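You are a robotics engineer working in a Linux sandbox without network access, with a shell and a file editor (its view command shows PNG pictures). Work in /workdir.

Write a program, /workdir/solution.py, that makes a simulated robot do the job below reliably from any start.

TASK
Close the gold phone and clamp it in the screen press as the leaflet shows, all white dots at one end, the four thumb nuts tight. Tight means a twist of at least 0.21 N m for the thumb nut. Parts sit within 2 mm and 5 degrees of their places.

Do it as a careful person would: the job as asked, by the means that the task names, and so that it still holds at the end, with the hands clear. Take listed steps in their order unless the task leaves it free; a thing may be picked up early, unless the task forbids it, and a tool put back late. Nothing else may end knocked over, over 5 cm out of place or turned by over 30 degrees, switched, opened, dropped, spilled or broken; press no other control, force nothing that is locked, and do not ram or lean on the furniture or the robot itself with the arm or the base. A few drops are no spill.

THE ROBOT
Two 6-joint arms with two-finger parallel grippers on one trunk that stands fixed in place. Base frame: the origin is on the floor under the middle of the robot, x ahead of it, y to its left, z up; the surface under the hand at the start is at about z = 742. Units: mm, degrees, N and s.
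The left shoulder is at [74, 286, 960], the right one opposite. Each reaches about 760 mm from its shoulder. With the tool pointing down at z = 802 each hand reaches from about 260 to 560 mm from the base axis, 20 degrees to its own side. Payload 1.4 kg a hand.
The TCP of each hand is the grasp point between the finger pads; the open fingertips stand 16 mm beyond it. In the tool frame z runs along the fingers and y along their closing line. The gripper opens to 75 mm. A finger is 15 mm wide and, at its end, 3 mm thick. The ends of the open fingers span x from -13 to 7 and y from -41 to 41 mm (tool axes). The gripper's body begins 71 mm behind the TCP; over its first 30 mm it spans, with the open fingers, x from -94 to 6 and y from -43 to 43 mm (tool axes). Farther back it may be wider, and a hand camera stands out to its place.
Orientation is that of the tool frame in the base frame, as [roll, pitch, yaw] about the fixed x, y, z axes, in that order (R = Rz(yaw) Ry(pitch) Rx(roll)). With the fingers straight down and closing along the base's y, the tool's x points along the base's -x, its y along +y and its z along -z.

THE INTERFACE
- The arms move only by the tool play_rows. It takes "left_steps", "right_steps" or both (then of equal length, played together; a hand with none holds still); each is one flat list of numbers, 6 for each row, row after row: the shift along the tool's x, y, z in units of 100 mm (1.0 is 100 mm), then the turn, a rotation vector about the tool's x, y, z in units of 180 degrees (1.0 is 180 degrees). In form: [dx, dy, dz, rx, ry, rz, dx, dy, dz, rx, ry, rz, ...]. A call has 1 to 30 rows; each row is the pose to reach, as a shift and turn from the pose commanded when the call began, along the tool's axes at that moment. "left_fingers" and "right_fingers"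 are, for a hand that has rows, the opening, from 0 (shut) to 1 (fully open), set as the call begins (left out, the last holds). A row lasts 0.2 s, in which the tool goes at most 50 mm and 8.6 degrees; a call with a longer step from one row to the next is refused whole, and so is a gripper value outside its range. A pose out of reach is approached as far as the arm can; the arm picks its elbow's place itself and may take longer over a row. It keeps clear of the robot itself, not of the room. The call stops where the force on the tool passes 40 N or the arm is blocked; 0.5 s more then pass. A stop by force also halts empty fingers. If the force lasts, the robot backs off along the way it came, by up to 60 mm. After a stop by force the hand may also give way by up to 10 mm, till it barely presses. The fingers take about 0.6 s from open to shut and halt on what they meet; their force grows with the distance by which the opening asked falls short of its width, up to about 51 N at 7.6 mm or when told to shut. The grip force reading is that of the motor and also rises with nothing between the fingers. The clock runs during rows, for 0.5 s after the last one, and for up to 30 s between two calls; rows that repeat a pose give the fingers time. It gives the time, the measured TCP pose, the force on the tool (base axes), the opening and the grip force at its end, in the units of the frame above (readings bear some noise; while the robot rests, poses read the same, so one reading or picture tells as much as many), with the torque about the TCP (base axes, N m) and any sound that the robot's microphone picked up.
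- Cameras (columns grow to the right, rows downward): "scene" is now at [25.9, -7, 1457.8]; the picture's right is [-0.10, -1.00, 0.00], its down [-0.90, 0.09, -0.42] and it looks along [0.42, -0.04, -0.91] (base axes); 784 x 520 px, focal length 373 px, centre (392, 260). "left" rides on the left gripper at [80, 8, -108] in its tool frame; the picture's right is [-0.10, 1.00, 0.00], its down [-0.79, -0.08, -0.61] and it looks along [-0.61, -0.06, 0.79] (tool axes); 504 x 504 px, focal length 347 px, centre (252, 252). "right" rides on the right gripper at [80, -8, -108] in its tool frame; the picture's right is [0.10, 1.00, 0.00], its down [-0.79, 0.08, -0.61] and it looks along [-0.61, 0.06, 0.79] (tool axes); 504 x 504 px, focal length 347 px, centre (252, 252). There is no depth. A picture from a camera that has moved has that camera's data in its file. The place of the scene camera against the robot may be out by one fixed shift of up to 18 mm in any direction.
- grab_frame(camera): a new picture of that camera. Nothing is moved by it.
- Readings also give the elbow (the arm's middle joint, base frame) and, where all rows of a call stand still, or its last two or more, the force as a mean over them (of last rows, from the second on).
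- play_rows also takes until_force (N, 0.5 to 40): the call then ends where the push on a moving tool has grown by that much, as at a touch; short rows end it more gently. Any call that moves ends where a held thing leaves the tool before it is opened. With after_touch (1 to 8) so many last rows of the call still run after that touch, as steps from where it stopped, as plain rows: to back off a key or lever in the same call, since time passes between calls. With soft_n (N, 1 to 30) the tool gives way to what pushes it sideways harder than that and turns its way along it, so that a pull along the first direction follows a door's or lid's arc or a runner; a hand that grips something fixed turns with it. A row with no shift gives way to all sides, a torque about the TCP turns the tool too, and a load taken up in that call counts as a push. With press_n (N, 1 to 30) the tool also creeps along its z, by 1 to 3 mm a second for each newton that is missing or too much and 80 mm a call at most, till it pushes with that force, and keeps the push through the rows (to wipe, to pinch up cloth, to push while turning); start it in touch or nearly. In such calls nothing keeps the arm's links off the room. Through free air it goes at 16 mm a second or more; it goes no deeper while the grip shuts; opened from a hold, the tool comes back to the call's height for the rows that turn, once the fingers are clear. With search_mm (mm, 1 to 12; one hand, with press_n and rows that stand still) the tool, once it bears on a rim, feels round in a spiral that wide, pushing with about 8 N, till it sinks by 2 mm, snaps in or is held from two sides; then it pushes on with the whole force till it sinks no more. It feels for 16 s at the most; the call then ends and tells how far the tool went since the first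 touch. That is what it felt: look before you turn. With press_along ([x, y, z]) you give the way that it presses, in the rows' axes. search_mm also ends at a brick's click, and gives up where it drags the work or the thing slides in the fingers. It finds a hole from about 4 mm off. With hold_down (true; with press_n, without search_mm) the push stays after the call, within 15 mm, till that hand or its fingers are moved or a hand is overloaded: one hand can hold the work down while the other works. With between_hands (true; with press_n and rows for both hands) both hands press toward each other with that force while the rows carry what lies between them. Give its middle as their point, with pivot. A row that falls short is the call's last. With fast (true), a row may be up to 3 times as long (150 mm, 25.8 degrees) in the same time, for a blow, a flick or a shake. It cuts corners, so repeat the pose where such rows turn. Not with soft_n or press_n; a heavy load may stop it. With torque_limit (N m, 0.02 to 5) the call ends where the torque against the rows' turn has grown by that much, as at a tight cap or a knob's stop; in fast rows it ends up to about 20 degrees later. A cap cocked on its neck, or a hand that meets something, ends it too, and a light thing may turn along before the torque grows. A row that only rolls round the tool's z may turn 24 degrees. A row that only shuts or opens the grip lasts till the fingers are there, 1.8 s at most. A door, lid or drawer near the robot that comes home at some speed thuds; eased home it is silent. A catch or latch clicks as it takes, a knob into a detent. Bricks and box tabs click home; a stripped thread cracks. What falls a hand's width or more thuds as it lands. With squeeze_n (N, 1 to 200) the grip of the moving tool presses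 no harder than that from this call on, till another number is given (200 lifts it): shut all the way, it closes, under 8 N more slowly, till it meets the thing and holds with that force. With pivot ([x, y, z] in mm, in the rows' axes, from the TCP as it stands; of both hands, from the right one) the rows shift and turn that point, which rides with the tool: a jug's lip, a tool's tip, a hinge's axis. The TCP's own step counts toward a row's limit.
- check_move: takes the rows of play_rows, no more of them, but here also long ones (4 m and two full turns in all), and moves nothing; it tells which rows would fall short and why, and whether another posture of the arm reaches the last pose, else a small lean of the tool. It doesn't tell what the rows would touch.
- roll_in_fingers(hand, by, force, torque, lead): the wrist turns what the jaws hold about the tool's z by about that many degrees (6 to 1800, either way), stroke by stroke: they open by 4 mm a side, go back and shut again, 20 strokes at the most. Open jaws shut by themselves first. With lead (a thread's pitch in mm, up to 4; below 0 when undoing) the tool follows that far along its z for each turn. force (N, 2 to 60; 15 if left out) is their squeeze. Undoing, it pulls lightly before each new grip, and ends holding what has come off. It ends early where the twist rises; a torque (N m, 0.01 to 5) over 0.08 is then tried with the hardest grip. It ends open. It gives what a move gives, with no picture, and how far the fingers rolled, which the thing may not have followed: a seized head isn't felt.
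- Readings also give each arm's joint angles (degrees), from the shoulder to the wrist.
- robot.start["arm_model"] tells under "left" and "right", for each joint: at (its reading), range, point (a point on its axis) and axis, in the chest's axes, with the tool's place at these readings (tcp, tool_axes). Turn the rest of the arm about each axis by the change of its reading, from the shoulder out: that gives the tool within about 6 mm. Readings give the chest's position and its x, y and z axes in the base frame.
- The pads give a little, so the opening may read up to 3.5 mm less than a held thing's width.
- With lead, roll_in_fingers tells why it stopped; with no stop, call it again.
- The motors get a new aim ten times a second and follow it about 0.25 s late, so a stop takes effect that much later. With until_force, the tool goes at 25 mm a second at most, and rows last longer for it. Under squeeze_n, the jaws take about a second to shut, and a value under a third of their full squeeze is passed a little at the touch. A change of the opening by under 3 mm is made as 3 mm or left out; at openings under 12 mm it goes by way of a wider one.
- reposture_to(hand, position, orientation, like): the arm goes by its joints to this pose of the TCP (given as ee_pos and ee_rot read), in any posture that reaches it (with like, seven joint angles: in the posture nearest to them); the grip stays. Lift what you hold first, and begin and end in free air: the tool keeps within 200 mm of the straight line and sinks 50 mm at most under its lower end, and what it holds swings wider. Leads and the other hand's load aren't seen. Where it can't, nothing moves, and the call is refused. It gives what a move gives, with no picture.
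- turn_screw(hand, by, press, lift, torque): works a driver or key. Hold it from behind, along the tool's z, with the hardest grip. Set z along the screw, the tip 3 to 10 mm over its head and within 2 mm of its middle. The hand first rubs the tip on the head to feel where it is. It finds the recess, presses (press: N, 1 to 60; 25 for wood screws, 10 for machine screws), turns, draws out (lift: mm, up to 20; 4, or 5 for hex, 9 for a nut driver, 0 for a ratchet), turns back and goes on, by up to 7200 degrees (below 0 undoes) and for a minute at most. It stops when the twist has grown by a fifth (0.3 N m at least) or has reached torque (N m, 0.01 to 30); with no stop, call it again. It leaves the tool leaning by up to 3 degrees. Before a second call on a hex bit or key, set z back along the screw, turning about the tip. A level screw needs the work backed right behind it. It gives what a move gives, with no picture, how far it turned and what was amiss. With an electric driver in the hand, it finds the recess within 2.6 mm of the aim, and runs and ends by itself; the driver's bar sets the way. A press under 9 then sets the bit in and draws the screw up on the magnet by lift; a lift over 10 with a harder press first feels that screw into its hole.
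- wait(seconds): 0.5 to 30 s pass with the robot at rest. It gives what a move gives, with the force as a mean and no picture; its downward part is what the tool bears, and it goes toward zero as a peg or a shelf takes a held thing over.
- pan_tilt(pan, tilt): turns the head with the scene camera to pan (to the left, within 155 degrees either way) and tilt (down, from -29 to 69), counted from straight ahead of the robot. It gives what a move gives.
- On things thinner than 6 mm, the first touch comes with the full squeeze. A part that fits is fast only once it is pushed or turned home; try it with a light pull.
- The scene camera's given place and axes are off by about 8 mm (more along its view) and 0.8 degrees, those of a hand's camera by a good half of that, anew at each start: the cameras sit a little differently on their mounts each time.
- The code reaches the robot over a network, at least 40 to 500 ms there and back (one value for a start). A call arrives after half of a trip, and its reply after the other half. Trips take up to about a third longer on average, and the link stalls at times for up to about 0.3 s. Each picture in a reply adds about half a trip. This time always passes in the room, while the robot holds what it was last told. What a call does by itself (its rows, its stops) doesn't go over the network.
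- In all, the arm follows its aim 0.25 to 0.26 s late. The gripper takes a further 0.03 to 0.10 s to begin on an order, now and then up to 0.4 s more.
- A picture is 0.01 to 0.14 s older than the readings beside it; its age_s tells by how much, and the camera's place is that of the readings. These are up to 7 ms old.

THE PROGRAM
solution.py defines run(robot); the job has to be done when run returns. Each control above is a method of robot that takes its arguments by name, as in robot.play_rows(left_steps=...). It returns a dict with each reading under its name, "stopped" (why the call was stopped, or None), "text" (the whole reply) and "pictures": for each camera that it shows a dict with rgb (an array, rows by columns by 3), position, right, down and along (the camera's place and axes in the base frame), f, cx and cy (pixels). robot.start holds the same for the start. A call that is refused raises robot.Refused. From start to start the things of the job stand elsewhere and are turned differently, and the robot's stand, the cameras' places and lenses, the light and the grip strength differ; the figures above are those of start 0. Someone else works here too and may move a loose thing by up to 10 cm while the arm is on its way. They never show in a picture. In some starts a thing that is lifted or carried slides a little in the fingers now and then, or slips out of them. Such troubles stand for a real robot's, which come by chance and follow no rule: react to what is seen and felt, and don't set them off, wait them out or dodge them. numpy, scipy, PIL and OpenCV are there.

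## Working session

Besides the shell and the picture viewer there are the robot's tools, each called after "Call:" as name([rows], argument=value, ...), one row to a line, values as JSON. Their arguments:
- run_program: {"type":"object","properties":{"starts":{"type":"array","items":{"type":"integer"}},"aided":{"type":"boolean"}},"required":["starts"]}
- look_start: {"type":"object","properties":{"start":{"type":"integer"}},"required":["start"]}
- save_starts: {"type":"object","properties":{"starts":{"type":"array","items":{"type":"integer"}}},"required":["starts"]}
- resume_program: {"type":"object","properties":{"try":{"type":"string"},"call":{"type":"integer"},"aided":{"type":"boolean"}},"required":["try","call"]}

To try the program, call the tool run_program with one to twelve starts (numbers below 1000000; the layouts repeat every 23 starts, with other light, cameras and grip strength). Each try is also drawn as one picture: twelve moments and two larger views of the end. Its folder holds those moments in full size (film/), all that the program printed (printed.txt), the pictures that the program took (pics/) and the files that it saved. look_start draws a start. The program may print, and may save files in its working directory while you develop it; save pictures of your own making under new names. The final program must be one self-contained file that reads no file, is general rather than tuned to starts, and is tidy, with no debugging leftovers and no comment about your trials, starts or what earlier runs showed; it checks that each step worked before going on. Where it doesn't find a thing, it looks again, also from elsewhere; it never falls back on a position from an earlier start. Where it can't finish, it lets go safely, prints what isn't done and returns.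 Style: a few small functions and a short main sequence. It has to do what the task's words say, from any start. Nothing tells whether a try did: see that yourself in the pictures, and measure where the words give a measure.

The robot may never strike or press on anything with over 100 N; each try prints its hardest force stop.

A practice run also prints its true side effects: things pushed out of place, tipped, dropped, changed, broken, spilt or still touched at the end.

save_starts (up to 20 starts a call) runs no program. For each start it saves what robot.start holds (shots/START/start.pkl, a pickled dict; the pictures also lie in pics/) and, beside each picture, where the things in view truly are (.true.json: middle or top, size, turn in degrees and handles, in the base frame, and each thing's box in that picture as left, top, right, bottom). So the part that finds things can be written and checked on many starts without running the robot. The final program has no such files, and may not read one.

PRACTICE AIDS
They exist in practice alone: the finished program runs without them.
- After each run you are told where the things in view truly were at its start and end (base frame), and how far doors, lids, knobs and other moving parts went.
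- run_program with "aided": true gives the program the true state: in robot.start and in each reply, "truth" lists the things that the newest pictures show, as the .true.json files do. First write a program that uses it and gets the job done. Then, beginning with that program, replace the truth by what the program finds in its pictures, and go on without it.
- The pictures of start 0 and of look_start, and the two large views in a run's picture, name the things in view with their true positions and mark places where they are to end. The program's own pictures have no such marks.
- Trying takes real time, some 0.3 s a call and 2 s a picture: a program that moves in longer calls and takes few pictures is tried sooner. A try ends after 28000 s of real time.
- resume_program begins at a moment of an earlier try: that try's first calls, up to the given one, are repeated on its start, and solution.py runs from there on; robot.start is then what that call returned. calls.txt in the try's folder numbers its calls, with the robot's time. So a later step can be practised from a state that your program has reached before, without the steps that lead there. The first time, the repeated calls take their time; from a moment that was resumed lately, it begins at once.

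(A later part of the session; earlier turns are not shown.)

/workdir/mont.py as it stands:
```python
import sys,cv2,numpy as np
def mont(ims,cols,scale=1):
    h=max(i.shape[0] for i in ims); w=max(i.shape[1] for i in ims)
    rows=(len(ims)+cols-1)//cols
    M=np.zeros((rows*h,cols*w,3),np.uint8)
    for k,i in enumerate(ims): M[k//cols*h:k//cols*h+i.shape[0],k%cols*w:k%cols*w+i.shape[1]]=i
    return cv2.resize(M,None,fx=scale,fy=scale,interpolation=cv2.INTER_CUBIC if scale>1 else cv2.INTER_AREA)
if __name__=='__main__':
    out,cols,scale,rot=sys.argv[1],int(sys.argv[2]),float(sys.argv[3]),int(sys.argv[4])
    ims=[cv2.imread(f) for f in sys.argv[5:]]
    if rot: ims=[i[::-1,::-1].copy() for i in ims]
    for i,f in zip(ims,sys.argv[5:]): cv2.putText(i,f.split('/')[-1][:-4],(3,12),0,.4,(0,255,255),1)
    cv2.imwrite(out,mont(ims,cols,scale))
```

```bash
cd /workdir && cat s/g_plan.py s/h_skills.py
```

```text
# ---------------------------------------------------------------- planning

FINGER_BALLS = np.array([(4, 1, 13, 3), (-3, 1, 13, 3), (3, 2, 3, 4), (-9, 2, 3, 4), (1, 4, -10, 6), (-19, 4, -10, 6),
                         (-2, 8, -28, 10), (-32, 10, -28, 11), (-5, 12, -50, 15), (-40, 12, -50, 15),
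                         (-78, 5, -55, 17)], float)
HAND_BALLS = np.array([*[(x, y, -80, 23) for x in (-12, -76) for y in (-27, 27)], (-44, 0, -115, 36),
                       (88, 0, -120, 24), (45, 0, -100, 15)], float)
ARM_BALLS = {3: np.array([(-30, 0, z, 45) for z in (60, 130, 200)], float),
             4: np.array([(0, 0, 0, 50), (0, 0, 74, 42), (-62, 0, 74, 45), (-50, 0, 25, 40)], float)}
TIP_HEIGHT = {"screen": -0.7, "plate": 8.0, "nut": 4.0}
ROUND_WIDTH = {"plate": 27.5, "nut": 28.0}
LIFT, DETOUR = 32.0, 1.5


def block(pose, low, high):
    """An obstacle box, as the pose that maps the room into it and its half size."""
    low, high = np.array(low, float), np.array(high, float)
    return inv(pose @ shift(*(low + high) / 2)), (high - low) / 2


def balls(arm, joints, opening, load=None):
    """Centres and radii of the balls that cover an arm and the part in its hand."""
    frames = arm.frames(joints)
    hand = [(FINGER_BALLS + (0, opening / 2, 0, 0)) * (1, way, 1, 1) for way in (1, -1)] + [HAND_BALLS]
    if load:
        points = combinations((-1, -0.5, 0, 0.5, 1), (-1, 0, 1), (1,)).T * (*load.shape.half, 2)
        hand.append(np.c_[apply(inv(arm.tool.pose) @ load.pose, points), np.full(len(points), 3)])
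    groups = {**ARM_BALLS, 7: np.vstack(hand)}
    return (np.concatenate([apply(frames[link], group[:, :3]) for link, group in groups.items()], -2),
            np.concatenate([group[:, 3] for group in groups.values()]))


def part_blocks(bench, skip, roomy):
    """The press and the loose parts. `roomy` fills the space between the studs."""
    base = bench.base.pose
    blocks = [block(base, (-90, -61, 0), (90, 61, STUD_TOP if roomy else 8)),
              *[block(base @ shift(*stud), (-4, -4, 0), (4, 4, STUD_TOP - 8)) for stud in STUDS],
              *[block(base @ shift(*corner * (57, 24)), (-10, -10, 0), (10, 10, GUIDE_TOP)) for corner in CORNERS
                if skip and skip.kind in ("pad", "phone")]]
    for part in bench.parts[1:]:
        if part is not skip and (part.parent is bench.room or part.kind in ROUND_WIDTH):
            corners = np.vstack([solid.corners for solid in part.shape.solids])
            bodies = [solid.corners for solid in part.shape.solids[:2]] if part.kind == "plate" else [corners]
            blocks += [block(part.pose, body.min(0) - (0, 0, 10), body.max(0)) for body in bodies]
    return blocks


def obstacles(bench, arm, skip=None, roomy=False):
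    """Bench, wall, leaflet, the robot's deck, the other arm and the parts."""
    mat, other = bench.mat.pose, bench.arms[arm is bench.arms[0]]
    centres, radii = balls(other, np.array(PARKED[other.side]), FULL_OPENING)
    return [block(mat, (-205, -330, -99), (500, 900, -7)), block(mat, (-205, 300, -9), (200, 900, 25)),
            block(mat, (-900, -600, -99), (900, -315, 900)),
            block(mat @ shift(x=180) @ turn(Y, 27), (0, -330, 0), (200, 900, 300)),
            block(np.eye(4), (-200, -440, 850), (160, 440, 900)),
            block(np.eye(4), (centres - radii[:, None]).min(0), (centres + radii[:, None]).max(0)),
            *part_blocks(bench, skip, roomy)]


def clearance(blocks, centres, radii):
    least = np.full(centres.shape[:-2], np.inf)
    for into, half in blocks:
        beyond = np.abs(apply(into, centres)) - half
        distance = norm(np.maximum(beyond, 0), axis=-1) + np.minimum(beyond.max(-1), 0)
        least = np.minimum(least, (distance - radii).min(-1))
    return least


def strain(arm, blocks, poses, opening, wanted_gap=6.0):
    """How awkward each tool pose is; infinite where the arm cannot be there."""
    joints = arm.solve(poses, 3)
    margin = np.minimum(joints - JOINT_LOW, JOINT_HIGH - joints)
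    cost = (np.maximum(0, 1 - margin / (8, 8, 16, 8, 30, 8)) ** 2).sum(-1) + (joints[..., 4] / 70) ** 2
    cost += (np.maximum(0, 55 - joints[..., 2]) / 45) ** 2
    gap, possible = np.full(cost.shape, -1.0), (margin > 0).all(-1)
    gap[possible] = clearance(blocks, *balls(arm, joints[possible], opening))
    return np.where(gap > 0, cost + 2 * np.maximum(0, 1 - gap / wanted_gap) ** 2, np.inf)


def raised(arm, pose, height):
    """Joint angles over a pose; where the arm is too short for that, it swings up from the shoulder."""
    joints = arm.solve(shift(z=height) @ pose)
    if (joints > JOINT_LOW - 2).all() and (joints < JOINT_HIGH + 1).all():
        return joints
    reach = norm(pose[:2, 3] - SHOULDER[arm.side][:2]) - CRANK
    return arm.solve(pose) - (0, np.degrees(height / reach), 0, 0, 0, 0)


def route(bench, arm, goal, load=None, wanted_gap=22.0):
    """Joint angles that lead to a goal, with the hand lifted and drawn in as far as the obstacles need."""
    share = np.linspace(0, 1, 25)
    rise, fold, ramp, delay = combinations((0, 3, 6, 10, 15, 22, 32, 45), (0, 0.7, 1.3, 1.9), (0.17, 0.5), (0, 0.15))
    ahead = np.clip((share - delay[:, None]) / (1 - 2 * delay[:, None]), 0, 1)
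    bulge = np.minimum(1, np.minimum(share, 1 - share) / ramp[:, None]) * rise[:, None]
    lift = np.outer(fold, (0, 0, 1, -1, 0, 0)) + (0, -1, 0, 1, 0, 0)
    paths = arm.joints + ahead[..., None] * (goal - arm.joints) + bulge[..., None] * lift[:, None]
    paths = np.clip(paths, JOINT_LOW - 2, JOINT_HIGH + 1)
    centres, radii = balls(arm, paths, arm.opening, load)
    gap = clearance(obstacles(bench, arm, load, roomy=True), centres, radii)
    steps = norm(np.diff(centres, axis=1), axis=-1).max(-1)
    cost = (steps * (1 + 30 * np.maximum(0, 1 - np.minimum(gap[:, 1:], gap[:, :-1]) / wanted_gap) ** 2)).sum(1)
    best = cost.argmin()
    dev_log("route", rise[best], fold[best], gap[best].min(), gap[best, [0, -1]])  #DEV
    if gap[best].min() < min(0, gap[best, 0], gap[best, -1]) - 2:
        raise Trouble(f"the {arm.side} arm has no free way")
    bends = norm(np.diff(paths[best], 2, axis=0), axis=1) > 1e-6
    return [*paths[best, 1:-1][bends], goal]


def leaning_holds(offset, height, azimuth, lean):
    """Tool poses whose lowest fingertip corner is at a height, leaning away from the camera."""
    tip = np.where(lean > 0, 7, -5) * np.sin(np.radians(lean))
    return shift(offset, 0, height + tip) @ turn(Z, azimuth) @ turn(Y, 180.0 - lean) @ shift(z=-16)


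def holds_on(part):
    """Tool poses, in a part's frame, that hold it across its width, and how poor a hold each one is."""
    step = {"nut": 30, "plate": 30, "board": 90}.get(part.kind, 180)
    spare = part.shape.half[0] - 17
    offsets = np.linspace(-spare, spare, 7) if step == 180 else (0,)
    offset, azimuth, lean = combinations(offsets, np.arange(0, 360, step), np.arange(-24, 49, 8))
    height = 1.5 if (part.kind, part.parent.kind) == ("screen", "phone") else TIP_HEIGHT.get(part.kind, 0.0)
    blind = np.cos(np.radians(azimuth)) ** 2 * (part.kind == "plate")
    return leaning_holds(offset, height, azimuth, lean), (offset / 50) ** 2 + ((lean - 4) / 30) ** 2 + blind


def width_in(part, hold):
    """A part's width between the fingers."""
    return ROUND_WIDTH.get(part.kind) or 2 * part.shape.half[np.abs(hold[:2, 1]).argmax()]


def free_spots(bench, part, count=90):
    """Poses on the mat with room round the part."""
    x, y, angle = combinations(np.arange(-160, 161, 16), np.arange(-260, 261, 20), np.arange(0, 360, 15))
    spots = shift(x, y, 0) @ turn(Z, angle)
    outline = combinations(np.linspace(-1, 1, 7), np.linspace(-1, 1, 4), (1,)).T * (*part.shape.half, 3)
    spots = bench.mat.pose @ spots[(np.abs(apply(spots, outline))[..., :2] < bench.mat.shape.half - 4).all((1, 2))]
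    spots = np.random.default_rng(len(spots)).permutation(spots)[:5000]
    gap = clearance(part_blocks(bench, part, roomy=True), apply(spots, outline), 0)
    return spots[np.argsort(-np.minimum(gap, 22), kind="stable")[:min(count, (gap > 8).sum())]]


def plan_transfer(bench, part, places):
    """The arm, hold and pose for the next move of a part: one of its places, or a spot for a better hold."""
    holds, poor = holds_on(part)
    width = max(width_in(part, hold) for hold in holds)

    def efforts(poses, spare):
        return np.stack([strain(arm, obstacles(bench, arm, part), poses[:, None] @ holds, width + spare)
                         for arm in bench.arms], 1) + poor / 2

    taking, placing = efforts(part.pose[None], 10), efforts(places, 4) * (1 if part.kind == "nut" else 3)
    stops, costs = places, taking + placing
    if costs.min() > taking.min() + placing.min() + DETOUR or not np.isfinite(costs.min()):
        spots = free_spots(bench, part)
        there = efforts(spots, 14)
        onward = np.minimum((there + placing.min(0)).min((1, 2)), there.min((1, 2)) + placing.min() + 3 * DETOUR)
        stops, costs = np.vstack([stops, spots]), np.vstack([costs, taking + there + onward[:, None, None] + DETOUR])
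    if not np.isfinite(costs.min()):
        raise Trouble(f"the {part.kind} cannot be reached")
    stop, arm, hold = np.unravel_index(costs.argmin(), costs.shape)
    dev_log("plan", part.kind, bench.arms[arm].side, "direct" if stop < len(places) else "via", "off %.0f az %.0f lean %.0f" % (holds[hold][0, 3], heading(holds[hold]), 180 - tilt(holds[hold])), taking.min(), placing.min(), costs.min(), bench.arms[arm].solve(part.pose @ holds[hold]).round(), bench.arms[arm].solve(stops[stop] @ holds[hold]).round())  #DEV
    return bench.arms[arm], holds[hold], stops[stop], stop < len(places)


# ---------------------------------------------------------------- looking round

HEAD_POSES = ((10, 55), (20, 60), (0, 50))


def travel(bench, arm, goal, load=None, wanted_gap=22.0):
    arm.follow(route(bench, arm, np.array(goal), load, wanted_gap), *((35, 7.5) if load else (50, 14)))


def park(bench, arm):
    if np.abs(arm.joints - PARKED[arm.side]).max() > 5:
        travel(bench, arm, PARKED[arm.side], wanted_gap=40)


def fold_arms(bench):
    """Takes the arms out of the head's view, drawing each in before it turns."""
    for arm in bench.arms:
        arm.follow([np.r_[arm.joints[0], PARKED[arm.side][1:]], np.array(PARKED[arm.side])])


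def survey(bench):
    """Finds the mat and all parts with the head camera."""
    missing = [bench.mat, *bench.parts]
    for pan, down in HEAD_POSES:
        view = bench.overview(pan, down)
        if bench.mat not in missing:
            bench.track(view, NEAR)
        elif bench.find(view, bench.mat, (450, 100, SURFACE), 300):
            missing.remove(bench.mat)
        else:
            continue
        for part in list(missing):
            if bench.find(view, part, bench.mat.pose[:3, 3] + (0, 0, RAIL_HEIGHT * (part.kind == "screen")), 370):
                missing.remove(part)
        dev_view(bench, view)  #DEV
        if not missing:
            return
    raise Trouble("not found: " + ", ".join(part.kind for part in missing))


def calibrate(bench, arm):
    """Looks at the parts with the wrist bent several ways, which teaches the arm's errors."""
    blocks = obstacles(bench, arm, roomy=True)
    wrists = ((0, 0, 0, 140), (20, 20, 50, 110), (-10, -20, -50, 110), (25, -15, 0, 100))
    for index, (lean, swing, roll, height) in enumerate(wrists):
        x, y = combinations(np.arange(-160, 120, 20), np.arange(-240, 200, 20))
        places = apply(bench.mat.pose, np.c_[x, y, np.full(len(x), height)])
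        out = places - SHOULDER[arm.side]
        poses = (shift(*places.T) @ turn(Z, np.degrees(np.arctan2(out[:, 1], out[:, 0])))
                 @ turn(Y, 180.0 - lean) @ turn(X, float(swing)) @ turn(Z, float(roll)))
        sights = apply(inv(poses @ arm.camera.local), [part.pose[:3, 3] for part in bench.parts])
        off = norm(sights[..., :2] / np.maximum(sights[..., 2:], 1) - (0, -0.3), axis=-1)
        shown = np.exp(-(off / 0.45) ** 2) @ [norm(part.shape.half) for part in bench.parts]
        cost = strain(arm, blocks, poses, FULL_OPENING, 70) * 100 - shown
        if np.isfinite(cost.min()):
            travel(bench, arm, arm.solve(poses[cost.argmin()]), wanted_gap=50)
            arm.grip((FULL_OPENING, 25, 50, FULL_OPENING)[index])
            view = bench.picture(arm)
            if not index:
                align(view, [arm.tool, *arm.fingers], arm.fingers, NEAR)
            bench.track(view, WIDE)
```

```bash
cd /workdir && cat s/i_parts.py s/j_nuts.py s/z_main.py; cat devhead.py build.py
```

```text
# ---------------------------------------------------------------- moving parts

SQUEEZE = {"plate": 35.0, "nut": 20.0}
WEIGHT = {"plate": 2.5}
HELD = (0.7, 0.7, 0.2, 0.5, 0.5, 1.5)
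SLIDING = (0.3, 0.3, 0.2, 0.7, 0.7, 0.7)
NUDGED = (0.4, 0.4, 0.0, 0.0, 0.0, 0.3)


def hold_of(arm, part):
    return inv(part.pose) @ arm.tool.pose


def misfit(part, place):
    """How far a part's corners are beside their places, and how far above."""
    corners = np.c_[CORNERS * part.shape.half * (part.kind != "nut"), np.zeros(4)]
    off = apply(inv(place.pose) @ part.pose, corners) - corners
    dev_log("  misfit", part.kind, to_twist(inv(place.pose) @ part.pose), part.match)  #DEV
    return np.abs(off[:, :2]).max(), off[:, 2].max()


def sight(bench, arm, part):
    """Finds a part anew from above. It must not have moved much."""
    expected = part.pose
    part.doubt((4, 4, 0, 0, 0, 4))
    view = bench.look(arm)
    if part.parent is bench.room and not bench.find(view, part, expected[:3, 3], 20 if part.match > 0.6 else 130):
        raise Trouble(f"the {part.kind} is not where it was")
    change = to_twist(inv(expected) @ part.pose)
    if norm(change[:3]) > 15 or abs(change[5]) > 15:
        raise Trouble(f"the {part.kind} has been moved")


def pick(bench, arm, part, hold):
    width = width_in(part, hold)
    arm.grip(width + (14 if part.parent is bench.room else 6))
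    travel(bench, arm, raised(arm, part.pose @ hold, LIFT))
    sight(bench, arm, part)
    arm.steer(shift(z=-0.5) @ part.pose @ hold, 0.7 if part.kind == "screen" else 1.1)
    dev_log("  pick miss", arm.miss(part.pose @ hold))  #DEV
    arm.grip(0, SQUEEZE.get(part.kind, 17.0))
    dev_log("  grip", part.kind, width, arm.opening)  #DEV
    if not -5 < arm.opening - width < 2:
        raise Trouble(f"the {part.kind} was not gripped")
    off = to_twist(inv(arm.tool.pose) @ part.pose @ hold)
    part.hang(arm.tool, from_twist(off * (1, 0, 1, 1, 1, part.kind in ROUND_WIDTH)) @ inv(hold), HELD)
    arm.weight = WEIGHT.get(part.kind, 0.3)
    bench.look(arm, FINE)
    dev_log("  held", to_twist(inv(hold) @ hold_of(arm, part)))  #DEV
    arm.follow([raised(arm, arm.tool.pose, LIFT)], pace=10)


def watch(bench, arm, part):
    """Looks at the part in the hand, which may have slid, and at what it may have nudged."""
    part.doubt(SLIDING)
    for other in bench.parts:
        if other is bench.base or other.parent.kind != "robot":
            other.doubt(NUDGED)
    bench.look(arm)


def lower(bench, arm, part, entry, slack):
    """Lowers a held part onto its place, past guides of height `entry`. Tells whether it sits there."""
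    def over(height):
        return bench.place.pose @ shift(z=height) @ hold_of(arm, part)

    travel(bench, arm, raised(arm, over(entry), LIFT), part)
    watch(bench, arm, part)
    for _ in range(4):
        arm.steer(over(entry + 4), 2.5 * slack)
        watch(bench, arm, part)
        for height in sorted({entry + 2, max(entry - 3, -1), -1}, reverse=True):
            arm.steer(over(height), 0.7 * slack + 0.2 * (height < 0), tries=8)
        watch(bench, arm, part)
        beside, above = misfit(part, bench.place)
        if beside < (0.9 + 0.4 * (entry > 2)) * slack and above < 1.0 * slack + 0.05 * entry:
            return True
    return False


def release(bench, arm, part):
    part.hand_over(bench.place.parent, (0.7, 0.7, 0.5, 1, 1, 1))
    arm.weight = 0.0
    arm.follow([arm.solve(shift(z=8) @ arm.tool.pose)], pace=2.5, **arm.fingers_to(arm.opening + 6))
    arm.follow([raised(arm, arm.tool.pose, LIFT - 8)], pace=10)


def bring(bench, part, parent, offset, entry):
    """Brings a part to its place on a parent, by way of free spots where the arms need that."""
    places = shift(*offset) @ turn(Z, np.arange(0, 360, max(30, SYMMETRY.get(part.kind, 360))))
    for _ in range(8):
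        arm, hold, stop, final = plan_transfer(bench, part, parent.pose @ places)
        bench.place.hang(bench.room, stop, np.zeros(6))
        if final:
            bench.place.hand_over(parent, np.zeros(6))
        try:
            park(bench, bench.arms[arm is bench.arms[0]])
            pick(bench, arm, part, hold)
            lower(bench, arm, part, entry * final, 1.0 if final else 2.5)
            release(bench, arm, part)
        except Trouble as trouble:
            dev_log("TROUBLE", trouble)  #DEV
            dev_mark(bench, "trouble")  #DEV
            recover(bench, arm, part)
            continue
        if final:
            bench.look(arm)
            beside, above = misfit(part, bench.place)
            dev_mark(bench, part.kind)  #DEV
            if part.match > GOOD_MATCH and beside < 1.7 and above < 1.2 + 0.05 * entry:
                return
        else:
            bench.lay(part, levelled(part.pose, stop[2, 3]))
    raise Trouble(f"the {part.kind} is not in its place")


def recover(bench, arm, part):
    """Lets go, takes the arm away and seeks the part with the head camera."""
    arm.weight = 0.0
    arm.grip(arm.opening + 8)
    arm.follow([raised(arm, arm.tool.pose, LIFT)], pace=10)
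    if part.parent is arm.tool:
        bench.lay(part, levelled(part.pose, SURFACE))
    park(bench, arm)
    view = bench.overview(*HEAD_POSES[0])
    bench.track(view, NEAR)
    if not bench.find(view, part, (*bench.mat.pose[:2, 3], part.pose[2, 3]), 370):
        raise Trouble(f"the {part.kind} is lost")


# ---------------------------------------------------------------- thumb nuts

PITCH, THREAD_START, NUT_OPENING, STROKE_STEP = 1.25, 48.0, 42.0, 7.5


def plan_strokes(bench, nut):
    """The arm and its holds round a nut, clockwise, that make the longest and easiest stroke."""
    options = []
    for arm, lean in itertools.product(bench.arms, (8.0, 16.0, 24.0, 32.0)):
        x, y, _ = nut.pose[:3, 3] - SHOULDER[arm.side]
        azimuths = np.degrees(np.arctan2(y, x)) - heading(nut.pose) - STROKE_STEP * np.arange(-15, 16)
        holds = leaning_holds(0.0, 5.0, azimuths, lean)
        cost = strain(arm, obstacles(bench, arm, nut), nut.pose @ holds, NUT_OPENING, 10)
        options += [((1 + cost[a:b].mean() + lean / 60) / (b - a - 1), arm, holds[a:b])
                    for a in range(len(cost)) for b in range(a + 7, len(cost) + 1)]
    cost, arm, holds = min(options, key=lambda option: option[0])
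    dev_log("strokes", cost, arm.side, len(holds), 180 - tilt(holds[0]))  #DEV
    if not np.isfinite(cost):
        raise Trouble("a nut cannot be reached")
    return arm, holds


def nut_gap(bench, nut):
    """The height of a nut over the plate."""
    return apply(inv(bench.plate.pose), nut.pose[:3, 3])[2] - bench.plate.shape.face


def reach_nut(bench, arm, nut, hold):
    park(bench, bench.arms[arm is bench.arms[0]])
    if abs(arm.opening - NUT_OPENING) > 3:
        arm.grip(NUT_OPENING)
    travel(bench, arm, raised(arm, nut.pose @ hold, LIFT))
    bench.base.doubt(NUDGED)
    bench.look(arm)
    arm.steer(nut.pose @ hold, 2.0)


def stroke(arm, nut, degrees, swing, **options):
    """Grips a nut and turns it clockwise. Tells whether it went all the way."""
    start = arm.tool.pose
    angles = np.linspace(0, -degrees, int(degrees / swing) + 2)[1:]
    path = arm.solve(shift(z=-3) @ nut.pose @ turn(Z, angles) @ hold_of(arm, nut))
    free = arm.follow(np.clip(path, JOINT_LOW, JOINT_HIGH), 60, swing + 0.5, **arm.fingers_to(0, 20), **options)
    dev_log("stroke", degrees, free, arm.opening, arm.twist, arm.miss(arm.frames(path[-1])[-1]), dev_truth(arm.robot, nut))  #DEV
    if arm.opening < 22:
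        raise Trouble("a nut was not gripped")
    turned = (10 - heading(arm.tool.pose @ inv(start))) % 360 - 10
    nut.local = nut.local @ shift(z=-PITCH * turned / 360)
    nut.doubt((0, 0, 0.3, 0, 0, 0))
    return free


def swing_back(arm, nut, holds):
    path = arm.solve(shift(z=1) @ nut.pose @ holds[::3])
    arm.follow(path[path[:, 5] < max(arm.joints[5] - 5, path[1, 5])][::-1], 60, 24, **arm.fingers_to(NUT_OPENING))
    arm.steer(nut.pose @ holds[0], 2.5)


def leave_nut(arm):
    arm.follow([raised(arm, arm.tool.pose, LIFT)], pace=12, **arm.fingers_to(NUT_OPENING))


def run_down(bench, nut):
    """Winds a nut down until it all but touches the plate."""
    arm, holds = plan_strokes(bench, nut)
    reach_nut(bench, arm, nut, holds[0])
    for count in range(40):
        span, left = STROKE_STEP * (len(holds) - 1), 360 * (nut_gap(bench, nut) - 0.15) / PITCH
        stroke(arm, nut, np.clip(left, 20, span), 23 if count else 12)
        if count % 4 == 1 or left < 2 * span:
            bench.base.doubt(NUDGED)
            bench.look(arm)
            dev_log("  gap", nut_gap(bench, nut), (inv(bench.base.pose) @ nut.pose)[:3, 3], nut.match)  #DEV
        if nut_gap(bench, nut) < 0.3:
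            return leave_nut(arm)
        swing_back(arm, nut, holds)
    raise Trouble("a nut does not run down")


def twist_up(arm, nut, torque):
    """With the hardest grip, turns on in small steps until the wrist feels a torque. Tells whether it did."""
    arm.grip(0)
    for _ in range(14):
        if arm.twist >= torque or arm.joints[5] > JOINT_HIGH[5] - 2:
            break
        step = from_axes(turn(Z, -0.7 - 7 * (torque - arm.twist))[:3, :3] @ arm.command[:3, :3], arm.command[:3, 3])
        arm.play([joints_for(arm.side, step)])
        dev_log("  twist", arm.twist, heading(arm.tool.pose), arm.opening, arm.robot.last[arm.side + "_finger_force"], dev_truth(arm.robot, nut))  #DEV
    return arm.twist >= torque


def tighten(bench, nut, torque):
    arm, holds = plan_strokes(bench, nut)
    holds = holds[len(holds) // 4:]
    reach_nut(bench, arm, nut, holds[0])
    for _ in range(10):
        if not stroke(arm, nut, STROKE_STEP * (len(holds) - 4), 5, torque_limit=0.12) and twist_up(arm, nut, torque):
            return leave_nut(arm)
        swing_back(arm, nut, holds)
    raise Trouble("a nut does not get tight")


# ---------------------------------------------------------------- the job

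def get_ready(bench):
    fold_arms(bench)
    survey(bench)
    for arm in bench.arms[::-1]:
        park(bench, bench.arms[arm is bench.arms[0]])
        calibrate(bench, arm)
    dev_mark(bench, "calibrated")  #DEV


def stack(bench):
    base, plate, pad, second_pad, screen, phone, battery, *nuts, board = bench.parts
    for step in ((pad, base, (0, 0, 16), 8), (phone, base, (0, 0, 21), 3), (board, phone, (*BOARD_POCKET, 1.3), 1.5),
                 (battery, phone, (*BATTERY_POCKET, 1.3), 1.5), (screen, phone, (0, 0, 6.3), 1),
                 (second_pad, phone, (0, 0, 9.3), 0), (plate, base, (0, 0, 35.3), 20)):
        if step[0].parent is not step[1]:
            bring(bench, *step)
    for nut, stud in zip(nuts, STUDS[[0, 2, 1, 3]]):
        if nut.parent is not base:
            bring(bench, nut, base, (*stud, THREAD_START), 7)
            nut.hang(base, shift(*stud, THREAD_START), (0.1, 0.1, 0.3, 0.1, 0.1, 0.1))
        if nut_gap(bench, nut) > 0.6:
            run_down(bench, nut)
            dev_mark(bench, "run down")  #DEV
    for torque in (0.3, 0.5):
        for nut in nuts:
            tighten(bench, nut, torque)
            dev_mark(bench, "tight")  #DEV


def run(robot):
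    robot = DevRobot(robot)  #DEV
    bench = Bench(robot)
    try:
        if not dev_resume(bench):
            get_ready(bench)
        stack(bench)
        for arm in bench.arms:
            park(bench, arm)
    except Trouble as trouble:
        print("Not done:", trouble)


import pickle as _pk, time as _tm, os as _os
np.set_printoptions(precision=2, suppress=True, linewidth=200)
_DEV = dict(calls=0, pics=0, t=0.0, truth=None)
def _fmt(a):
    if isinstance(a, (float, np.floating)): return '%.2f' % a
    return str(a)
def dev_log(*a):
    with open('log.txt', 'a') as f: f.write('[%d %.0fs] ' % (_DEV['calls'], _DEV['t']) + ' '.join(_fmt(x) for x in a) + '\n')
def dev_view(bench, view):
    dev_log('  pic', _DEV['pics'], ' '.join('%s:%.2f/%.0f' % (t.kind[:5], t.match, t.seen) for t in bench.scenery() if t.seen > 5 and (t.kind != 'robot' or t.parent is view.camera.parent)))
    with open('views.pkl', 'ab') as f:
        _pk.dump(dict(call=_DEV['calls'], pic=_DEV['pics'], camera=view.camera.pose, things=[(t.kind if t.kind != 'robot' else {id(PALM): 'palm', id(DECK): 'deck', id(FINGERS[1]): 'f1', id(FINGERS[-1]): 'f-1'}[id(t.shape)], t.pose, t.match, t.seen, bench.belief.nodes.index(t), t.parent and bench.belief.nodes.index(t.parent)) for t in bench.scenery()]), f)
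def dev_state(bench):
    N = bench.belief.nodes
    return dict(cov=bench.belief.cov.astype(np.float64), nodes=[(n.parent and N.index(n.parent), n.local, n.error) for n in N], arms=[{k: v for k, v in a.__dict__.items() if isinstance(v, (np.ndarray, float, int))} for a in bench.arms], dev=dict(_DEV))
def dev_load(bench, s):
    N = bench.belief.nodes
    bench.belief.cov = s['cov'].copy()
    for n, (p, l, e) in zip(N, s['nodes']): n.parent, n.local, n.error = (None if p is None else N[p]), l, e
    for a, d in zip(bench.arms, s['arms']): a.__dict__.update(d)
    _DEV.update(s['dev'])
def dev_mark(bench, name):
    dev_log('MARK', name)
    _pk.dump(dev_state(bench), open('mark_%d.pkl' % _DEV['calls'], 'wb'))
class DevRobot:
    def __init__(s, robot):
        s._r, s.start, s.Refused = robot, robot.start, robot.Refused
        if robot.start.get('time_s'):
            s.start = {**_pk.load(open('/workdir/shots/0/start.pkl', 'rb')), 'time_s': 1}
        with open('calls.pkl', 'ab') as f: _pk.dump(('start', {}, dict(robot.start), 0), f)
    def __getattr__(s, name):
        def call(**kw):
            r = getattr(s._r, name)(**kw)
            _DEV['calls'] += 1; _DEV['t'] = r.get('time_s', _DEV['t']); _DEV['pics'] += name == 'grab_frame'
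            s.last = r
            d = dict(r); d['pictures'] = {k: {**p, 'rgb': cv2.imencode('.png', p['rgb'], [cv2.IMWRITE_PNG_COMPRESSION, 1])[1]} for k, p in r.get('pictures', {}).items()}
            with open('calls.pkl', 'ab') as f: _pk.dump((name, kw, d, _DEV['calls']), f)
            if r.get('stopped'): dev_log('STOPPED', r['stopped'])
            for line in r.get('text', '').split('\n'):
                if 'sound' in line or 'out of reach' in line: dev_log('TEXT', line[:300])
            return r
        return call

def dev_resume(bench):
    if not bench.robot.start.get('time_s'): return False
    dev_load(bench, _pk.load(open(open('/workdir/resume.txt').read().strip(), 'rb')))
    return True

def dev_truth(robot, nut):
    A = robot.last.get('truth') or []
    T = [t for t in A if t['name'] == 'thumb nut']
    if not T: return ''
    t = min(T, key=lambda t: norm(nut.pose[:2, 3] - t['centre'][:2]))
    return 'true yaw %d z %d %s' % (t['yaw'], t['centre'][2], t['foot_top_z']) + ''.join(' plate %s %d %s' % (p['centre'][:2], p['yaw'], p['foot_top_z']) for p in A if p['name'] == 'press plate')
"""build.py [final | extra files...]"""
import sys,glob
src=''.join(open(f).read() for f in sorted(glob.glob('/workdir/s/[a-z]_*.py')))
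if sys.argv[1:]==['final']:
    src=''.join(l for l in src.splitlines(True) if '#DEV' not in l)
else:
    src='import os\nos.environ["OPENBLAS_NUM_THREADS"]="1"\n'+src+'\ncv2.setNumThreads(1)\n'
    src+=open('/workdir/devhead.py').read()+''.join('\n'+open(f).read() for f in sys.argv[1:])
open('/workdir/solution.py','w').write(src); compile(src,'solution.py','exec')
```

```bash
cd /workdir; cat ed.py tr.py sv.py d2.py
```

```text
def sub(f,a,b):
    import glob
    f=glob.glob('/workdir/s/'+f+'_*')[0] if len(f)==1 else f
    s=open(f).read(); assert s.count(a)==1,(f,a,s.count(a)); open(f,'w').write(s.replace(a,b))
def func(f,name,text):
    """replace a def (any indent) by text"""
    import glob,re
    f=glob.glob('/workdir/s/'+f+'_*')[0] if len(f)==1 else f
    L=open(f).read().split('\n'); I=[i for i,l in enumerate(L) if re.match(r'\s*(def|class) '+name+r'[(:]',l)]; assert len(I)==1,(name,I)
    i=I[0]; ind=len(L[i])-len(L[i].lstrip()); j=i+1
    while j<len(L) and (not L[j].strip() or len(L[j])-len(L[j].lstrip())>ind): j+=1
    while not L[j-1].strip(): j-=1
    if not text:
        while j<len(L)-1 and not L[j].strip(): j+=1
    open(f,'w').write('\n'.join(L[:i]+(text.strip('\n').split('\n') if text else [])+L[j:]))
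"""tr.py run : truth of parts in the base's frame whenever it changes at a MARK"""
from d2 import *
import re
run=sys.argv[1]; C=calls(run)
marks=[int(m) for m in re.findall(r'\[(\d+) \d+s\] MARK',open(rundir(run)+'/log.txt').read())]
last=None
for name,kw,r,n in C:
    if name=='grab_frame' and r.get('truth'):
        T=r['truth']; T=T['things'] if isinstance(T,dict) and 'things' in T else T
        for t in T:
            if t['name']=='screen press base': B=shift(*t['centre'][:2],t['foot_top_z'][0])@turn(Z,t['yaw']); bt=t
        if n in marks or len(sys.argv)>2:
            s=''
            for t in T:
                p=apply(inv(B),t['centre'])
                if abs(p[0])<90 and abs(p[1])<60 and t is not bt: s+=' | %s %.1f %.1f z%s yaw %.0f tilt %s'%(t['name'].split()[-1],p[0],p[1],np.array(t['foot_top_z'])-742,(t['yaw']-bt['yaw']+180)%360-180,t['tilt'])
            print(n,bt['centre'],bt['yaw'],s)
"""sv.py run cols scale [crop=x0,x1,y0,y1] [raw] pics..."""
from d2 import *
run,cols,scale=sys.argv[1],int(sys.argv[2]),float(sys.argv[3]); a=sys.argv[4:]; crop=None; raw=False
if a[0].startswith('crop='): crop=[int(x) for x in a.pop(0)[5:].split(',')]
if a[0]=='raw': raw=True; a.pop(0)
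g=static(run); ims=[]
for i in map(int,a):
    if i not in g.keys: continue
    v,T=g(i)
    if raw:
        im=cv2.resize(v.rgb[:,:,::-1].astype(np.uint8),None,fx=scale,fy=scale,interpolation=cv2.INTER_CUBIC)
        if crop: im=im[int(crop[2]*scale):int(crop[3]*scale),int(crop[0]*scale):int(crop[1]*scale)].copy()
    else: im=draw(v,T,scale=scale,crop=crop)
    cv2.putText(im,str(i),(4,16),0,.6,(0,255,255),2); ims.append(im)
cv2.imwrite('/workdir/pics/m.png',mont(ims,cols))
import json,pickle,glob,time,sys,os
from mont import mont
for _f in sorted(glob.glob('/workdir/s/[a-y]_*.py')): exec(compile(open(_f).read(),_f,'exec'))
np.set_printoptions(precision=2,suppress=True,linewidth=200)
def campose(p):
    U,_,V=np.linalg.svd(np.stack([p['right'],p['down'],p['along']],1)); return from_axes(U@V,p['position'])
def draw(view,things,wanted=None,scale=2,crop=None):
    im=cv2.resize(view.rgb[:,:,::-1].astype(np.uint8),None,fx=scale,fy=scale,interpolation=cv2.INTER_CUBIC)
    E=Edges(view,things,wanted or [t for t in things if len(t.shape.samples)],1,3)
    if len(E.owner):
      off,q=E.nearest(np.zeros(len(E.owner)),1)
      for p,o,qq in zip((E.pixels+.5)*scale,off,q):
        cv2.circle(im,(int(p[0]),int(p[1])),0 if scale<3 else 1,(0,255,0) if abs(o)<1.3 and qq>.5 else (255,0,255),-1)
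    if crop: im=im[int(crop[2]*scale):int(crop[3]*scale),int(crop[0]*scale):int(crop[1]*scale)].copy()
    return im
def truth_of(things):
    return [(t['name'].split()[-1],shift(*t['centre'][:2],t['foot_top_z'][0])@turn(Z,t['yaw'])) for t in things if 'tablet' not in t['name'] and t['name'].split()[-1] in SHAPES]
def loadall(f):
    out=[]
    with open(f,'rb') as h:
        while True:
            try: out.append(pickle.load(h))
            except Exception: return out
def rundir(run): return sorted(glob.glob(f'/workdir/runs/{run}*'))[0] if not os.path.isdir(f'/workdir/runs/{run}') else f'/workdir/runs/{run}'
def calls(run): return loadall(rundir(run)+'/calls.pkl')
def dev_log(*a): print(*['%.2f'%x if isinstance(x,float) else x for x in a])
def dev_view(*a): pass
def dev_mark(*a): pass
def static(run):
    """views of a run: {pic no: (view, things)} as the program believed after the picture"""
    C={c[3]:c for c in calls(run)}; out={}
    S=dict(SHAPES,palm=PALM,deck=DECK,**{'f1':FINGERS[1],'f-1':FINGERS[-1]})
    for v in loadall(rundir(run)+'/views.pkl'):
        k=v['call']
        while C[k][0]!='grab_frame': k-=1
        out[v['pic']]=(v,list(C[k][2]['pictures'].values())[0])
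    def get(i):
        v,p=out[i]; B=Belief(); cam=Node(B,None,v['camera'],[0]*6); T=[]
        for kind,pose,m,s,idx,par in v['things']:
            t=Node(B,None,pose,[0]*6,S[kind],kind if kind in SHAPES else 'robot'); t.match,t.seen,t.idx,t.par,t.name=m,s,idx,par,kind; T.append(t)
        return View({**p,'rgb':p['rgb'] if p['rgb'].ndim==3 else cv2.imdecode(p['rgb'],1)},cam),T
    get.keys=list(out); get.raw=out
    return get
def meas(r,side): return from_axes(Rotation.from_euler('xyz',r[side+'_ee_rot'],degrees=True).as_matrix(),r[side+'_ee_pos'])
def chain(run,side):
    C=calls(run); cmd=meas(C[0][2],side); out=[]; q=joints_for(side,cmd)
    for name,kw,r,n in C[1:]:
        if name=='play_rows' and side+'_steps' in kw:
            rows=np.reshape(kw[side+'_steps'],(-1,6))*np.repeat((100,180),3)
            P=np.array([cmd]+[cmd@from_twist(x) for x in rows]); cmd=P[-1]
            if 'now the measured' in r['text']: cmd=meas(r,side)
            out.append(dict(n=n,Q=joints_for(side,P),q0=q,q=joints_for(side,meas(r,side)),r=r,kw=kw)); q=out[-1]['q']
    return out
def torques(side,q,r):
    L=list(itertools.accumulate(link_steps(side,q),np.matmul)); p=L[-1][:3,3]
    F,M=np.array(r[side+'_wrist_force']),np.array(r[side+'_torque'])
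    return np.array([L[k+1][:3,AXES[k]]@(M+np.cross(p-L[k+1][:3,3],F)/1000) for k in range(6)])
def fineq(r,side='left'):
    j=np.array(r[side+'_joint angles']); s=-1 if side=='left' else 1
    q=np.array([s*j[0],j[1],j[3]-13.76,j[4]+13.76,s*(j[5]-90),s*j[6]]); T=tool_pose(side,q)
    J=np.array([to_twist(inv(T)@tool_pose(side,q+.01*e))/.01 for e in np.eye(6)]).T
    return q+np.linalg.solve(J.T@J+np.eye(6),J.T@to_twist(inv(T)@meas(r,side)))
def plot(series,out='/workdir/pics/m.png',w=1500,h=170):
    ims=[]
    for name,Y in series:
        Y=np.array(Y,float); im=np.full((h,w,3),255,np.uint8); lo,hi=Y.min(),Y.max(); sc=(h-14)/(hi-lo+1e-9)
        cv2.line(im,(0,int(h-7+lo*sc)),(w,int(h-7+lo*sc)),(200,200,200)); cv2.line(im,(0,h-1),(w,h-1),(0,0,0))
        for y,c in zip(Y,[(255,0,0),(0,0,255),(0,160,0),(0,0,0)]):
            p=np.c_[np.linspace(5,w-5,len(y)),h-7-(y-lo)*sc].astype(int); cv2.polylines(im,[p],False,c,1,cv2.LINE_AA)
            for x in p: cv2.circle(im,tuple(map(int,x)),2,c,-1)
        cv2.putText(im,'%s %.2f..%.2f'%(name,lo,hi),(w-220,14),0,.5,(0,0,0)); ims.append(im)
    cv2.imwrite(out,np.vstack(ims))
```

```bash
cd /workdir && for s in 0 4 9 11; do echo == $s; grep -v "steer\|find\| pic " runs/020_start$s/log.txt | tail -12 | cut -c1-260; done
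```

```text
== 0
[230 409s] plan screen right via off -23 az 180 lean 32 0.70 0.04 2.74 [ 16.  68.  37.  44. -16. -22.] [ 44.  25. 122.  -3.  -1.   2.]
[230 409s] route 15.00 0.00 -7.96 [-7.96 68.43]
[232 417s] route 15.00 1.90 7.12 [78.    7.12]
[233 418s] TEXT right hand out of reach, approached as far as the arm can: row 2 (row 2: the arm would meet the robot's body; short by 8.0 mm and 1.0 degrees)
[233 418s] TROUBLE the right arm was stopped: out of reach
[233 418s] MARK trouble
[238 424s] plan screen right via off -23 az 180 lean 32 0.65 0.04 2.69 [ 16.  67.  39.  42. -14. -22.] [ 44.  25. 122.  -3.  -1.   2.]
[239 430s] route 15.00 1.90 13.17 [82.55 13.17]
[240 431s] TEXT right hand out of reach, approached as far as the arm can: row 2 (row 2: the arm would meet the robot's body; short by 7.0 mm and 1.0 degrees)
[240 431s] TROUBLE the right arm was stopped: out of reach
[240 431s] MARK trouble
[242 433s] TEXT right hand out of reach, approached as far as the arm can: row 1 (row 1: the arm would meet the robot's body; short by 9.0 mm and 7.0 degrees)
== 4
[109 204s] route 3.00 0.00 13.56 [13.56 77.05]
[113 211s] plan phone right direct off -25 az 180 lean 40 1.08 0.32 3.97 [ 21.  76.  26.  45. -11. -11.] [44. 59. 54. 41. 28. 41.]
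[114 216s] route 15.00 1.30 14.08 [74.23 14.08]
[116 220s] TROUBLE the phone is not where it was
[116 220s] MARK trouble
[118 225s] route 3.00 0.00 16.19 [16.19 77.  ]
[122 231s] plan phone right direct off -25 az 180 lean 40 1.08 0.32 3.97 [ 21.  76.  26.  45. -11. -11.] [44. 59. 54. 41. 28. 41.]
[123 237s] route 15.00 1.30 14.11 [73.47 14.11]
[125 240s] TROUBLE the phone is not where it was
[125 240s] MARK trouble
[127 246s] route 3.00 0.00 14.40 [14.4  76.95]
[128 250s] STOPPED stopped in row 17 (right hand): the arm was blocked; the commanded pose is now the measured one
== 9
[65 124s] MARK trouble
[67 130s] route 22.00 1.90 40.38 [40.38 73.29]
[71 136s] plan phone right direct off -25 az 180 lean 40 1.13 0.58 3.82 [29. 78. 21. 38. -9. -9.] [45. 60. 51. 24.  9. 14.]
[72 141s] route 22.00 1.90 27.75 [73.6  27.75]
[74 145s] TROUBLE the phone is not where it was
[74 145s] MARK trouble
[76 151s] route 22.00 1.90 39.24 [39.24 73.27]
[80 158s] plan phone right direct off -25 az 180 lean 40 1.13 0.58 3.82 [29. 78. 22. 38. -9. -9.] [45. 60. 51. 24.  9. 14.]
[81 163s] route 22.00 1.90 27.75 [73.45 27.75]
[83 167s] TROUBLE the phone is not where it was
[83 167s] MARK trouble
[85 173s] STOPPED stopped in row 4 (right hand): the arm was blocked; the commanded pose is now the measured one
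== 11
[114 180s]   held [ 1.36 -0.1   0.77 -0.12  0.18  0.08]
[115 182s] route 10.00 0.00 -0.00 [30.74 -0.  ]
[132 204s]   misfit phone [ 0.01  0.12  0.81 -0.04  0.07  0.15] 0.89
[135 207s]   misfit phone [-0.11 -0.13  1.11 -0.13 -0.05  0.24] 0.94
[135 207s] MARK phone
[135 207s] plan board right via off -4 az 180 lean 16 0.08 0.03 1.70 [19. 54. 61. 45. -0.  2.] [46. 45. 78. 37. -0.  1.]
[135 207s] route 15.00 0.00 -11.92 [-11.92  66.4 ]
[137 213s] route 15.00 1.90 5.88 [73.58  5.88]
[138 214s] TEXT right hand out of reach, approached as far as the arm can: row 2 (row 2: the arm would meet the robot's body; short by 10.0 mm and 1.0 degrees)
[138 214s] TROUBLE the right arm was stopped: out of reach
[138 214s] MARK trouble
[140 216s] TEXT right hand out of reach, approached as far as the arm can: row 1 (row 1: the arm would meet the robot's body; short by 4.0 mm and 4.0 degrees)
```

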